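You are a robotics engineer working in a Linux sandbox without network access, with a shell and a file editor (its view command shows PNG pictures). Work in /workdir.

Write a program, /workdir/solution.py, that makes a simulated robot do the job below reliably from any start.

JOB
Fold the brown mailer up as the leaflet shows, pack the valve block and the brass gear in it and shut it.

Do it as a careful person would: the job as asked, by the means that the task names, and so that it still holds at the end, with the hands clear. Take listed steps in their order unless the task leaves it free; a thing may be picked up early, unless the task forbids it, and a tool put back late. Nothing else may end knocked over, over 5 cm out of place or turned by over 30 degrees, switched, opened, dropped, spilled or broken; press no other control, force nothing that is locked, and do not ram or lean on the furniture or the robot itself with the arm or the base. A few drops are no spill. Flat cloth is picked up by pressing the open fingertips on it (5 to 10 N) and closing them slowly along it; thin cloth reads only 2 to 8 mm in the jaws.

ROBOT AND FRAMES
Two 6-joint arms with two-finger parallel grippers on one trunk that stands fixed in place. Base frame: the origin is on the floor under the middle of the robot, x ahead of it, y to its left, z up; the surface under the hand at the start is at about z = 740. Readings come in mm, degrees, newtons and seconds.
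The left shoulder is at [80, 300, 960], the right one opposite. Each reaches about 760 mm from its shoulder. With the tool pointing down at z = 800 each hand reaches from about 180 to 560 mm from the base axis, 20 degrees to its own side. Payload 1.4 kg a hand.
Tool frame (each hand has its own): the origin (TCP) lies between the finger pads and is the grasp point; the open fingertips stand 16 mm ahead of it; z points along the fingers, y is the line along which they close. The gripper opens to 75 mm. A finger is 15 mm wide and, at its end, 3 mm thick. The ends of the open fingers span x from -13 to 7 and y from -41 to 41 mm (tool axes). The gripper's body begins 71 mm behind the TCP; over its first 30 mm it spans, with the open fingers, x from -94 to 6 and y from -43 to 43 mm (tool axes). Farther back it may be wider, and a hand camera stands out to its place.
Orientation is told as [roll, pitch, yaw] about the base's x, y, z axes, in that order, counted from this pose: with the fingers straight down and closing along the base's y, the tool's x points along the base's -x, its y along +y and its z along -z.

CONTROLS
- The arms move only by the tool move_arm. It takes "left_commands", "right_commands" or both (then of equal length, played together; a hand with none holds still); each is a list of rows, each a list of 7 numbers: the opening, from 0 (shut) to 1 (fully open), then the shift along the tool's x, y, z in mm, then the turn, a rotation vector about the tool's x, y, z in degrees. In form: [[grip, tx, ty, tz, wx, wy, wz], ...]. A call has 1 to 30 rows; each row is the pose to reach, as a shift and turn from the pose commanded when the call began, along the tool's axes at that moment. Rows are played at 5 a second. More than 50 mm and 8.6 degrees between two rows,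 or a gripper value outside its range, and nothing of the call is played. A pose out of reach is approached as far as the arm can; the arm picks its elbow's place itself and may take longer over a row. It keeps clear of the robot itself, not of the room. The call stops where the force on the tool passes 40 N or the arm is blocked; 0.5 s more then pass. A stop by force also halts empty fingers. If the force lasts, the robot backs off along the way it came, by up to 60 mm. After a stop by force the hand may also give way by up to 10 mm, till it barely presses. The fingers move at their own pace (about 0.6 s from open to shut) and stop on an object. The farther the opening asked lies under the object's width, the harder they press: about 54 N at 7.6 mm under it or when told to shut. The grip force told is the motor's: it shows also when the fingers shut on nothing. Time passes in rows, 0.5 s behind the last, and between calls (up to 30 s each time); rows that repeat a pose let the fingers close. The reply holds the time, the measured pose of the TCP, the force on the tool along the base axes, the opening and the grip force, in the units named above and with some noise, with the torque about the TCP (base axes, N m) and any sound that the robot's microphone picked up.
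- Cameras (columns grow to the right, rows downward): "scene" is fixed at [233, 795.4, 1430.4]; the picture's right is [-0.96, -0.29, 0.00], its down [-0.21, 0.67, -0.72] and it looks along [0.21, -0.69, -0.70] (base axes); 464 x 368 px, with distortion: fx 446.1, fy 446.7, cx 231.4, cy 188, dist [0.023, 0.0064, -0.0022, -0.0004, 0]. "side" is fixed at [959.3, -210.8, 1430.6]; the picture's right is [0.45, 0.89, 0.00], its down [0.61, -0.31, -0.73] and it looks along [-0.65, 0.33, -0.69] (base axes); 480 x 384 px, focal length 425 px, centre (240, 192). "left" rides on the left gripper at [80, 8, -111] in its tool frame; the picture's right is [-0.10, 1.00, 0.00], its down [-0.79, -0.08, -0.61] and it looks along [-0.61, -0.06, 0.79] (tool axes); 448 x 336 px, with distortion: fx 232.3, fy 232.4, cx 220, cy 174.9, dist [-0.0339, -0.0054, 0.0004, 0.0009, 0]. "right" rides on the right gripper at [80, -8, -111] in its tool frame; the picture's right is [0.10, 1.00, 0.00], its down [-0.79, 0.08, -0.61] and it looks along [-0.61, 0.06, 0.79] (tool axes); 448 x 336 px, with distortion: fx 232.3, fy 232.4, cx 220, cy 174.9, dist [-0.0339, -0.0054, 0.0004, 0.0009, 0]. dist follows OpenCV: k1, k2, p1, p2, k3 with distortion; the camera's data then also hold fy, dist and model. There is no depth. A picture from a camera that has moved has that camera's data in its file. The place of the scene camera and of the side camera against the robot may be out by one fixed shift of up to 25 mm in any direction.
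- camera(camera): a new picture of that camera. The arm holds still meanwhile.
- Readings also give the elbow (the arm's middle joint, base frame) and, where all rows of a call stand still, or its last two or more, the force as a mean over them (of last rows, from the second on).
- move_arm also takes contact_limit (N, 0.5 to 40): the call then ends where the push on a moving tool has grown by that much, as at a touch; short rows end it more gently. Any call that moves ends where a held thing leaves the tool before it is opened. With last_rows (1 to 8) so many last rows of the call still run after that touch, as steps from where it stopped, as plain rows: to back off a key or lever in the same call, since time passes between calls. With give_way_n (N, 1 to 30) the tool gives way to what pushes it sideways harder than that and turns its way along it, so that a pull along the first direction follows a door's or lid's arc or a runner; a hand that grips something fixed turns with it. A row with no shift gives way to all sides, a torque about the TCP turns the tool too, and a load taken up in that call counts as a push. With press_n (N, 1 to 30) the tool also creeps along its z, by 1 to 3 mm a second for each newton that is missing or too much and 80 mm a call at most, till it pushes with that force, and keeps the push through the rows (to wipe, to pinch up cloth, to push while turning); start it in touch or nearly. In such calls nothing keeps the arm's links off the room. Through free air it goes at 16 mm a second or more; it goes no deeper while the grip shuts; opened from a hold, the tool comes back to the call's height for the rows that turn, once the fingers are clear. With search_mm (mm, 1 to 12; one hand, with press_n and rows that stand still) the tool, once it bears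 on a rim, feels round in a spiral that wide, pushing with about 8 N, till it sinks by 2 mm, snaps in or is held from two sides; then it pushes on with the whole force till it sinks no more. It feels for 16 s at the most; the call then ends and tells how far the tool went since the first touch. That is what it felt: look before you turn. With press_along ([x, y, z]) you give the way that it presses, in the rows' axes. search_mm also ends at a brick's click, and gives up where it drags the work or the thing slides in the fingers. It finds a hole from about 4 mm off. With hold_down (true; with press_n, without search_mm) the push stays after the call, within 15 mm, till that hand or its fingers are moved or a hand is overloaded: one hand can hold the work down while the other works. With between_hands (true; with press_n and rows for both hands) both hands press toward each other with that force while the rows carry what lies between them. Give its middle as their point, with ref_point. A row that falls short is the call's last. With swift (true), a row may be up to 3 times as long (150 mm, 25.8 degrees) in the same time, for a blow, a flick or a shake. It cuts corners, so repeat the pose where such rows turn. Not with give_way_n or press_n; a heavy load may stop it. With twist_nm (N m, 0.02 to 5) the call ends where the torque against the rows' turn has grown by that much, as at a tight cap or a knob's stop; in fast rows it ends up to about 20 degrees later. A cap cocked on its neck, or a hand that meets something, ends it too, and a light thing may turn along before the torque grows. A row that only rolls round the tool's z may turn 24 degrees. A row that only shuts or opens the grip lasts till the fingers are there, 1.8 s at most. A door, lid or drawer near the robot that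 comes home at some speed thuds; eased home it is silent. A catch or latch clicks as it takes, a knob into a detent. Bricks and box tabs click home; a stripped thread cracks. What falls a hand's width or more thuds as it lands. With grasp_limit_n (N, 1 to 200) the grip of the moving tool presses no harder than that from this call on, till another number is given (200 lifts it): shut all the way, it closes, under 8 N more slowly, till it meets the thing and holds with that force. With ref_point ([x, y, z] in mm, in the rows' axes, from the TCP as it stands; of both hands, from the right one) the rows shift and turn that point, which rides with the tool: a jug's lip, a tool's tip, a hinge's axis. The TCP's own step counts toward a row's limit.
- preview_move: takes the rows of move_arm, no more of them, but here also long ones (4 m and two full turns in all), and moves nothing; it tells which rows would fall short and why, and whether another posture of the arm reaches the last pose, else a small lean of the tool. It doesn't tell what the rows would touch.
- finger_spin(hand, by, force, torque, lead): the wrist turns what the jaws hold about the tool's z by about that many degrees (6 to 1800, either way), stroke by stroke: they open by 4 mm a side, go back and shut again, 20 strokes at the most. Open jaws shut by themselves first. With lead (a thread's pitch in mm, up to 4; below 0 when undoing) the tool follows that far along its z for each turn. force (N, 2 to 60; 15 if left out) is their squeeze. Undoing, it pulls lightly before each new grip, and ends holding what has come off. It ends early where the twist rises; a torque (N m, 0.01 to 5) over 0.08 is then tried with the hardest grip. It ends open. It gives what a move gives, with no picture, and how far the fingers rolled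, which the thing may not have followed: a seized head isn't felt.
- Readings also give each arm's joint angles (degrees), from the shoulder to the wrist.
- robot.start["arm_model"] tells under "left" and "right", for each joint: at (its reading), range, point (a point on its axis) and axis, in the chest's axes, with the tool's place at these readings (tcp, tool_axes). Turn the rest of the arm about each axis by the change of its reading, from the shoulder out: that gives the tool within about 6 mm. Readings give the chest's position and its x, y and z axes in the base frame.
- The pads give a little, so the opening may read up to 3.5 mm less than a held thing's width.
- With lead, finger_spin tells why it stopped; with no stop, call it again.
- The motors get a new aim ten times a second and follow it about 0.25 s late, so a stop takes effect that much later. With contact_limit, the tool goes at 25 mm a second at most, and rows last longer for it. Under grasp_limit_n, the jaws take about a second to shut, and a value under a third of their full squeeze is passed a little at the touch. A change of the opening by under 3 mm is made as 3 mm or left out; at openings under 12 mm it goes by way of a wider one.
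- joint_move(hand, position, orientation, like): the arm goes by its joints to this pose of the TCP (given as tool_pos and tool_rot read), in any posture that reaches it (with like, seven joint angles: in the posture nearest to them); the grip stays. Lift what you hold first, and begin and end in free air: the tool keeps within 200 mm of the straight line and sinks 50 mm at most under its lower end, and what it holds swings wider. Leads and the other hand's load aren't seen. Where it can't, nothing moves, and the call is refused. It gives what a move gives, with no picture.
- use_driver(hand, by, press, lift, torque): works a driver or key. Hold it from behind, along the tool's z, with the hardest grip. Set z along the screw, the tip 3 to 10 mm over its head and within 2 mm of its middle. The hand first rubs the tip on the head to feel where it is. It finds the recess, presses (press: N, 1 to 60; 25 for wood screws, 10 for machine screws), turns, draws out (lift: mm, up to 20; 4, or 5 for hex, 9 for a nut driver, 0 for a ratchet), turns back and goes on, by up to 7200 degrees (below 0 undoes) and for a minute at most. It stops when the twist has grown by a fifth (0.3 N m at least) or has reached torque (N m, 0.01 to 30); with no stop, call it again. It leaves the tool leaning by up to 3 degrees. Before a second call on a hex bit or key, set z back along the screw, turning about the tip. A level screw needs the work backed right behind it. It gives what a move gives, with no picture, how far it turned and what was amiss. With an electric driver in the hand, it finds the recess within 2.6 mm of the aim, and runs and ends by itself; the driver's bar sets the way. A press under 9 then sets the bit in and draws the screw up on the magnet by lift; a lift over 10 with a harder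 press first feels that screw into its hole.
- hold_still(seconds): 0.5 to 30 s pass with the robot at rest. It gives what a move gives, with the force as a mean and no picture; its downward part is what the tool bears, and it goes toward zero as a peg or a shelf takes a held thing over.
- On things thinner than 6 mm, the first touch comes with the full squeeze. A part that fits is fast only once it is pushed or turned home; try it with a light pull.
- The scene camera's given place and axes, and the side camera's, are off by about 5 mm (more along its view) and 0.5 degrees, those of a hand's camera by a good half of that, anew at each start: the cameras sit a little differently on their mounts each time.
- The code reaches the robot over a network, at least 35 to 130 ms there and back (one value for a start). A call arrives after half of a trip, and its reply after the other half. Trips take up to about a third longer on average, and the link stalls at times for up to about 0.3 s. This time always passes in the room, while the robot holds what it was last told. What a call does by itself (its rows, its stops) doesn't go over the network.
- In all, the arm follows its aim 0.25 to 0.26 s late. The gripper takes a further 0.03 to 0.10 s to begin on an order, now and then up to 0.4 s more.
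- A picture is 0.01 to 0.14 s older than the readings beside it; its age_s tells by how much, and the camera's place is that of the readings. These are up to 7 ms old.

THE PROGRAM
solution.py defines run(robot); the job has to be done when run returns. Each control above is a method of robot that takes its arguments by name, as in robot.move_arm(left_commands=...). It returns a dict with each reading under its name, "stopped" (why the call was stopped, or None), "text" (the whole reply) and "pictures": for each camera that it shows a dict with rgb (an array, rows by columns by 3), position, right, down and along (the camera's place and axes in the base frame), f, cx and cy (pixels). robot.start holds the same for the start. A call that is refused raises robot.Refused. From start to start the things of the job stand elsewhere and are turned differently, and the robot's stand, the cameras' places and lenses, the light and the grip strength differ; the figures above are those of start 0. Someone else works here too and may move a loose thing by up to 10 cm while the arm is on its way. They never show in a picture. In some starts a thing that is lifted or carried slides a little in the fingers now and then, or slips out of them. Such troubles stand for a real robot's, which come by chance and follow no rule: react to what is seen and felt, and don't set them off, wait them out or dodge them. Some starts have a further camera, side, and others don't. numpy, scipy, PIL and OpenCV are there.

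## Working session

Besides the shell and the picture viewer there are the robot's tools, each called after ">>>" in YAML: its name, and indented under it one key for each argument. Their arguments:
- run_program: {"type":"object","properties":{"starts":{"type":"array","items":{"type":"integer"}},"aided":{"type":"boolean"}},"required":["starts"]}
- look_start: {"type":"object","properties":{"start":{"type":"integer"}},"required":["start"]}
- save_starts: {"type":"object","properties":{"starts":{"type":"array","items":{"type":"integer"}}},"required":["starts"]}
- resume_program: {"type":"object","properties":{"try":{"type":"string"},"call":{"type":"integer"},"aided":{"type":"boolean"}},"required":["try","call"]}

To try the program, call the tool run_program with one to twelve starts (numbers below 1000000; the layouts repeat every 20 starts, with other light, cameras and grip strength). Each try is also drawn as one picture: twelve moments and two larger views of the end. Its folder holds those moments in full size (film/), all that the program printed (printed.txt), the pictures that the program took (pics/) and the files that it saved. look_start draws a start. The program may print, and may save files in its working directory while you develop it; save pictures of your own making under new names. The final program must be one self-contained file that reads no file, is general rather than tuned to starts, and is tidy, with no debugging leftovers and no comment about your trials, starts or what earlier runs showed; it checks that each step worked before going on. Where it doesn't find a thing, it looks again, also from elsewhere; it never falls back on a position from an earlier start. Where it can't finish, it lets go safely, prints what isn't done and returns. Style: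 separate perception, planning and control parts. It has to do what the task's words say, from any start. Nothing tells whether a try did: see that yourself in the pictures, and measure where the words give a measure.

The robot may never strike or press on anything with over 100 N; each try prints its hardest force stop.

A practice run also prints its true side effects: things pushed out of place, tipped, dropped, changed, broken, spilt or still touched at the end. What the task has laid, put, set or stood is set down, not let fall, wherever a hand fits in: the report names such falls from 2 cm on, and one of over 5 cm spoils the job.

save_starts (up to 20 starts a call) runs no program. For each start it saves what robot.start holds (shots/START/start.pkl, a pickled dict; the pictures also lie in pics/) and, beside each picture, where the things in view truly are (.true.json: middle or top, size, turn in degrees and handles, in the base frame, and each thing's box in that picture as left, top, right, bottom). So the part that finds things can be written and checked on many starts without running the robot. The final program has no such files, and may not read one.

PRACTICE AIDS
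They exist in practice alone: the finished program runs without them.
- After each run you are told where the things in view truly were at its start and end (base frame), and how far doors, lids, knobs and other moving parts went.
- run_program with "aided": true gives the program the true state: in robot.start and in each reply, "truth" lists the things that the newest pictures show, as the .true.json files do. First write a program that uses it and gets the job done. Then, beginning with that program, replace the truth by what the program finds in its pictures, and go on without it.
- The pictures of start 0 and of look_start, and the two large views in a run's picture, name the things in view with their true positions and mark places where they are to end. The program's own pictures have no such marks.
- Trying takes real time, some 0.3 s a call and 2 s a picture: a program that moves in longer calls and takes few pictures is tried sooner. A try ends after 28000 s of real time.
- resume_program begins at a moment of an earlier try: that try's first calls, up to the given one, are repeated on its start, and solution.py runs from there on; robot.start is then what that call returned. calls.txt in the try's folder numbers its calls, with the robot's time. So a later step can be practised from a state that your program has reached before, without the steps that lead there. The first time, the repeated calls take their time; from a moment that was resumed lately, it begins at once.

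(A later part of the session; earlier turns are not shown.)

```bash
cd /workdir && ls && wc -l src/*.py dev/*.py | tail -80
```

```text
dev
pics
runs
shots
solution.py
src
start0
   110 src/a_geometry.py
   169 src/b_models.py
   153 src/c_perception.py
   301 src/d_planning.py
   150 src/e_control.py
   246 src/f_job.py
    42 dev/an1.py
    18 dev/an2.py
    24 dev/an3.py
     8 dev/an4.py
   107 dev/base.py
    11 dev/c1.py
     5 dev/c2.py
     6 dev/c3.py
     5 dev/c4.py
    18 dev/c5.py
    45 dev/chk.py
    14 dev/d1.py
    17 dev/d2.py
    80 dev/dbg.py
    31 dev/dry.py
    11 dev/e1.py
    13 dev/e2.py
    16 dev/e3.py
    25 dev/e4.py
    20 dev/e5.py
    10 dev/e6.py
    31 dev/e7.py
    71 dev/fit0.py
    19 dev/geo.py
    14 dev/mont.py
    65 dev/seq.py
    10 dev/sum.py
    45 dev/x1.py
    11 dev/x10.py
    14 dev/x11.py
    30 dev/x12.py
     9 dev/x13.py
    61 dev/x14.py
    70 dev/x15.py
     3 dev/x16.py
    35 dev/x2.py
    22 dev/x3.py
    16 dev/x4.py
    21 dev/x5.py
    31 dev/x6.py
    20 dev/x7.py
    14 dev/x8.py
    15 dev/x9.py
  2282 total
```

```bash
cd /workdir && cat src/a_geometry.py src/b_models.py
```

```text
"""Fold a roll-end mailer, pack a valve block and a brass gear in it and shut it."""
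import re
from typing import NamedTuple

import cv2
import numpy as np
from scipy.optimize import least_squares
from scipy.spatial.transform import Rotation

# ======================================================================
# Geometry: poses are 4 x 4 matrices; lengths are in mm, angles in degrees
# ======================================================================

HANDS = ("left", "right")
SIDE = {"left": 1, "right": -1}
OTHER = {"left": "right", "right": "left"}
X, Y, Z = np.eye(3)
POINTING_DOWN = np.diag([-1.0, 1.0, -1.0])


def cos(a):
    return np.cos(np.radians(a))


def sin(a):
    return np.sin(np.radians(a))


def unit(v):
    v = np.asarray(v, float)
    return v / np.maximum(np.linalg.norm(v, axis=-1, keepdims=True), 1e-9)


def turn(axis, angle):
    """Rotation matrix about a unit axis."""
    x, y, z = axis
    k = np.array([[0, -z, y], [z, 0, -x], [-y, x, 0]])
    return np.eye(3) + sin(angle) * k + (1 - cos(angle)) * k @ k


def from_rotvec(v):
    angle = np.linalg.norm(v)
    return turn(np.asarray(v) / angle, angle) if angle > 1e-9 else np.eye(3)


def to_rotvec(rot):
    return Rotation.from_matrix(rot).as_rotvec(degrees=True)


def from_rpy(roll, pitch, yaw):
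    return turn(Z, yaw) @ turn(Y, pitch) @ turn(X, roll) @ POINTING_DOWN


def to_rpy(rot):
    return Rotation.from_matrix(rot @ POINTING_DOWN).as_euler("xyz", degrees=True)


def pose(position=(0, 0, 0), rot=None):
    m = np.eye(4)
    m[:3, 3] = position
    if rot is not None:
        m[:3, :3] = rot
    return m


def pose_about(point, rot):
    """The motion that turns by rot about a point."""
    return pose(point - rot @ point, rot)


def small_motion(x):
    """A pose from a shift and a rotation vector."""
    return pose(x[:3], from_rotvec(x[3:]))


def motion_vector(m):
    return np.r_[m[:3, 3], to_rotvec(m[:3, :3])]


def on_table(x, y, yaw, height):
    return pose((x, y, height), turn(Z, yaw))


def between(a, b, share):
    """The pose that lies a share of the way from a to b."""
    spin = to_rotvec(a[:3, :3].T @ b[:3, :3])
    return pose(a[:3, 3] + share * (b[:3, 3] - a[:3, 3]), a[:3, :3] @ from_rotvec(share * spin))


def inverse(m):
    return pose(-m[:3, :3].T @ m[:3, 3], m[:3, :3].T)


def apply(m, points):
    return np.asarray(points, float) @ m[:3, :3].T + m[:3, 3]


def nearest_rotation(m):
    u, _, vt = np.linalg.svd(m)
    return u @ vt


def yaw_of(m):
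    return np.degrees(np.arctan2(m[1, 0], m[0, 0]))


def wrap(angle, period=360.0):
    return (angle + period / 2) % period - period / 2


# ======================================================================
# Models of the mailer and of the robot
# ======================================================================
# The mailer's frame lies in the middle of its floor panel, on the table:
# u (x) points to the lid, v (y) to the left, z up.

TABLE = 740.0
CARD = 3.0
HALF_DEPTH, HALF_WIDTH = 56.5, 98.2
WALL = 62.7
EAR_HINGE, EAR = 95.0, 52.0
LID, HALF_LID, TUCK = 109.8, 86.7, 58.0
WALL_TOP, INNER_WALL = 6.7, 60.0
SIDE_REACH = HALF_WIDTH + WALL + 0.5 + WALL_TOP + INNER_WALL


def _mirrored(half):
    return half + [(u, -v) for u, v in reversed(half)]


def _blank():
    """name -> (parent, point on the crease, crease axis, outline in the flat blank)"""
    d, top = HALF_DEPTH, HALF_DEPTH + WALL
    notch = [(-top, 10), (-top + 7, 7), (-top + 10, 0.1)]
    panels = {
        "floor": (None, None, None, _mirrored([(-d, HALF_WIDTH), (d, HALF_WIDTH)])),
        "front": ("floor", (-d, 0), Y, _mirrored(notch[::-1] + [(-top, 95), (-d, 95)])),
        "back": ("floor", (d, 0), -Y, _mirrored([(d, 95), (top, 95)])),
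        "lid": ("back", (top, 0), -Y, _mirrored([(top, HALF_LID), (229, HALF_LID)])),
        "tuck": ("lid", (229, 0), -Y, _mirrored([(229, 82), (269, 82), (277, 79), (283, 73), (286, 64)])),
    }
    ear = [(59.5, 95), (59.5, 147), (102, 147), (116.5, 123), (117.5, 95)]
    wing = [(121, HALF_LID), (124, 100), (135, 116), (149, 129), (169, 141), (204, 141), (222, HALF_LID)]
    outer = [(-57.5, HALF_WIDTH), (-57.5, 161.4), (57.5, 161.4), (57.5, HALF_WIDTH)]
    rim = [(-54.5, 161.4), (-54.5, 168.1), (54.5, 168.1), (54.5, 161.4)]
    edge = [(52, 228), (40.5, 228), (38, 231), (22, 231), (19.5, 228)]
    inner = [(-54.5, 168.1), (54.5, 168.1)] + edge + [(-u, v) for u, v in reversed(edge)]
    for hand, s in SIDE.items():
        for name, parent, hinge, outline in (
                ("front ear", "front", EAR_HINGE, [(-u, v) for u, v in ear]),
                ("back ear", "back", EAR_HINGE, ear),
                ("wing", "lid", HALF_LID, wing),
                ("outer", "floor", HALF_WIDTH, outer),
                ("rim", f"{hand} outer", 161.4, rim),
                ("inner", f"{hand} rim", 168.1, inner)):
            panels[f"{hand} {name}"] = (parent, (0, s * hinge), s * X, [(u, s * v) for u, v in outline])
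    return panels


PANELS = _blank()
CREASES = [name for name in PANELS if name != "floor"]
OUTLINES = {name: np.array([(u, v, CARD / 2) for u, v in p[3]]) for name, p in PANELS.items()}


class Mailer:
    """Where the mailer lies and how far each crease is folded."""

    def __init__(self, frame, angles=None):
        self.frame = frame
        self.angles = dict.fromkeys(CREASES, 0.0)
        self.angles.update(angles or {})

    def folded(self, angles):
        return Mailer(self.frame, {**self.angles, **angles})

    def panel_poses(self):
        """name -> motion that takes the flat blank's points of that panel to the base frame"""
        poses = {"floor": self.frame}
        for name in CREASES:
            parent, point, axis, _ = PANELS[name]
            poses[name] = poses[parent] @ pose_about(np.array([*point, CARD / 2]), turn(axis, self.angles[name]))
        return poses


class ArmModel:
    """Forward and inverse kinematics of one arm."""

    JOINTS = [0, 1, 3, 4, 5, 6]
    STIFFNESS = np.array([200, 190, 200, 14.5, 14.5, 6.5])  # N m / rad, motors and links together
    DRAG = np.array([0.6, 1.6, 1.3, 0.22, 0.22, 0.08])  # N m of friction
    FRICTION = np.array([0.05, 0.22, 0.16, 0.6, 0.65, 0.55])  # degrees by which a moving joint trails

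    def __init__(self, model, chest):
        self.at, self.range, points, axes = (np.array(model[k], float)[self.JOINTS]
                                             for k in ("at", "range", "point", "axis"))
        self.points, self.axes = points + chest, unit(axes)
        self.tool = pose(np.add(model["tcp"], chest), nearest_rotation(np.array(model["tool_axes"]).T))

    def chain(self, joints):
        """The tool's pose and each joint's point and axis."""
        m, points, axes = np.eye(4), [], []
        for point, axis, angle in zip(self.points, self.axes, joints - self.at):
            points.append(apply(m, point))
            axes.append(m[:3, :3] @ axis)
            m = m @ pose_about(point, turn(axis, angle))
        return m @ self.tool, np.array(points), np.array(axes)

    def deflection(self, joints, point, force):
        """By how much the joints must be told to go further, so that a point pushes with a force."""
        _, points, axes = self.chain(joints)
        return np.degrees(np.cross(axes, (point - points) / 1000) @ force / self.STIFFNESS)

    def links(self, joints):
        """Convex pieces that hold the arm's links and its camera."""
        tool, points, _ = self.chain(joints)
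        stick = [apply(tool, _cuboid((-20, 100), (-22, 22), (-140, -105)))]
        ball = 42 * np.vstack([np.eye(3), -np.eye(3), _cuboid(*[(-0.65, 0.65)] * 3)])
        return stick + [np.vstack([a + ball, b + ball]) for a, b in zip(points[1:], points[2:])]

    def solve(self, goal, joints=None):
        """Joint angles for a tool pose, and by how much they miss it."""
        joints = self.at.copy() if joints is None else np.array(joints, float)
        for _ in range(40):
            tool, points, axes = self.chain(joints)
            error = np.r_[goal[:3, 3] - tool[:3, 3], 200 * np.radians(to_rotvec(goal[:3, :3] @ tool[:3, :3].T))]
            if np.linalg.norm(error) < 0.05:
                break
            jac = np.vstack([np.cross(axes, tool[:3, 3] - points).T, 200 * axes.T])
            step = np.degrees(np.linalg.solve(jac.T @ jac + 25 * np.eye(6), jac.T @ error))
            joints = np.clip(joints + step * min(1.0, 25 / np.abs(step).max()), *self.range.T)
        return joints, np.linalg.norm(error)


class Calibration:
    """How an arm and its camera truly stand against what the motors read."""

    SPREAD = np.array([0.6, 0.5, 0.6, 0.8, 1.1, 1.0, 2.0, 2.0, 2.0, 0.3, 0.3, 0.3])
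    SAG = np.array([0, 0, 0.004, 0.005, 0.002, 0])
    WEIGHT_AT = np.array([-30.0, 0, -110])

    def __init__(self, model, errors=np.zeros(12)):
        """errors: six joint offsets, then the camera's shift and turn on its mount"""
        self.model, self.errors = model, errors

    def offsets(self, joints):
        """True joint angles less those read."""
        tool, points, axes = self.model.chain(joints)
        return self.errors[:6] + self.SAG * (np.cross(apply(tool, self.WEIGHT_AT) - points, -Z) * axes).sum(1)

    def correction(self, joints):
        """The motion from the tool's pose as read to its true pose."""
        return self.model.chain(joints + self.offsets(joints))[0] @ inverse(self.model.chain(joints)[0])

    def camera(self, joints, reported):
        return self.correction(joints) @ reported @ small_motion(self.errors[6:])


def _cuboid(x, y, z):
    return np.array([(a, b, c) for a in x for b in y for c in z], float)


# Sections through a finger: z in the tool's frame, x of its sloping back, thickness.
FINGER = [(16, -5, 3), (-10, -26, 6), (-37, -50, 17), (-58, -90, 28), (-71, -90, 29)]
TIP = np.array([0.5, 0.0, 16.0])
PALM = np.array([6.0, 0.0, -58.7])
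OPENING = 75.0
CAMERA_AT, CAMERA_ALONG = np.array([80.0, 0, -111]), np.array([-0.61, 0, 0.79])


def hand_parts(width):
    """Convex pieces of a hand in its tool frame."""
    parts = []
    for s in (1, -1):
        sections = [_cuboid((back, 6), (s * width / 2, s * (width / 2 + thick)), (z,)) for z, back, thick in FINGER]
        parts += [np.vstack(pair) for pair in zip(sections, sections[1:])]
    return parts + [_cuboid((-90, 6), (-30, 30), (-71, -61)), _cuboid((-94, 6), (-45, 45), (-101, -71)),
                    _cuboid((-73, -13), (-30, 30), (-200, -101))]
```

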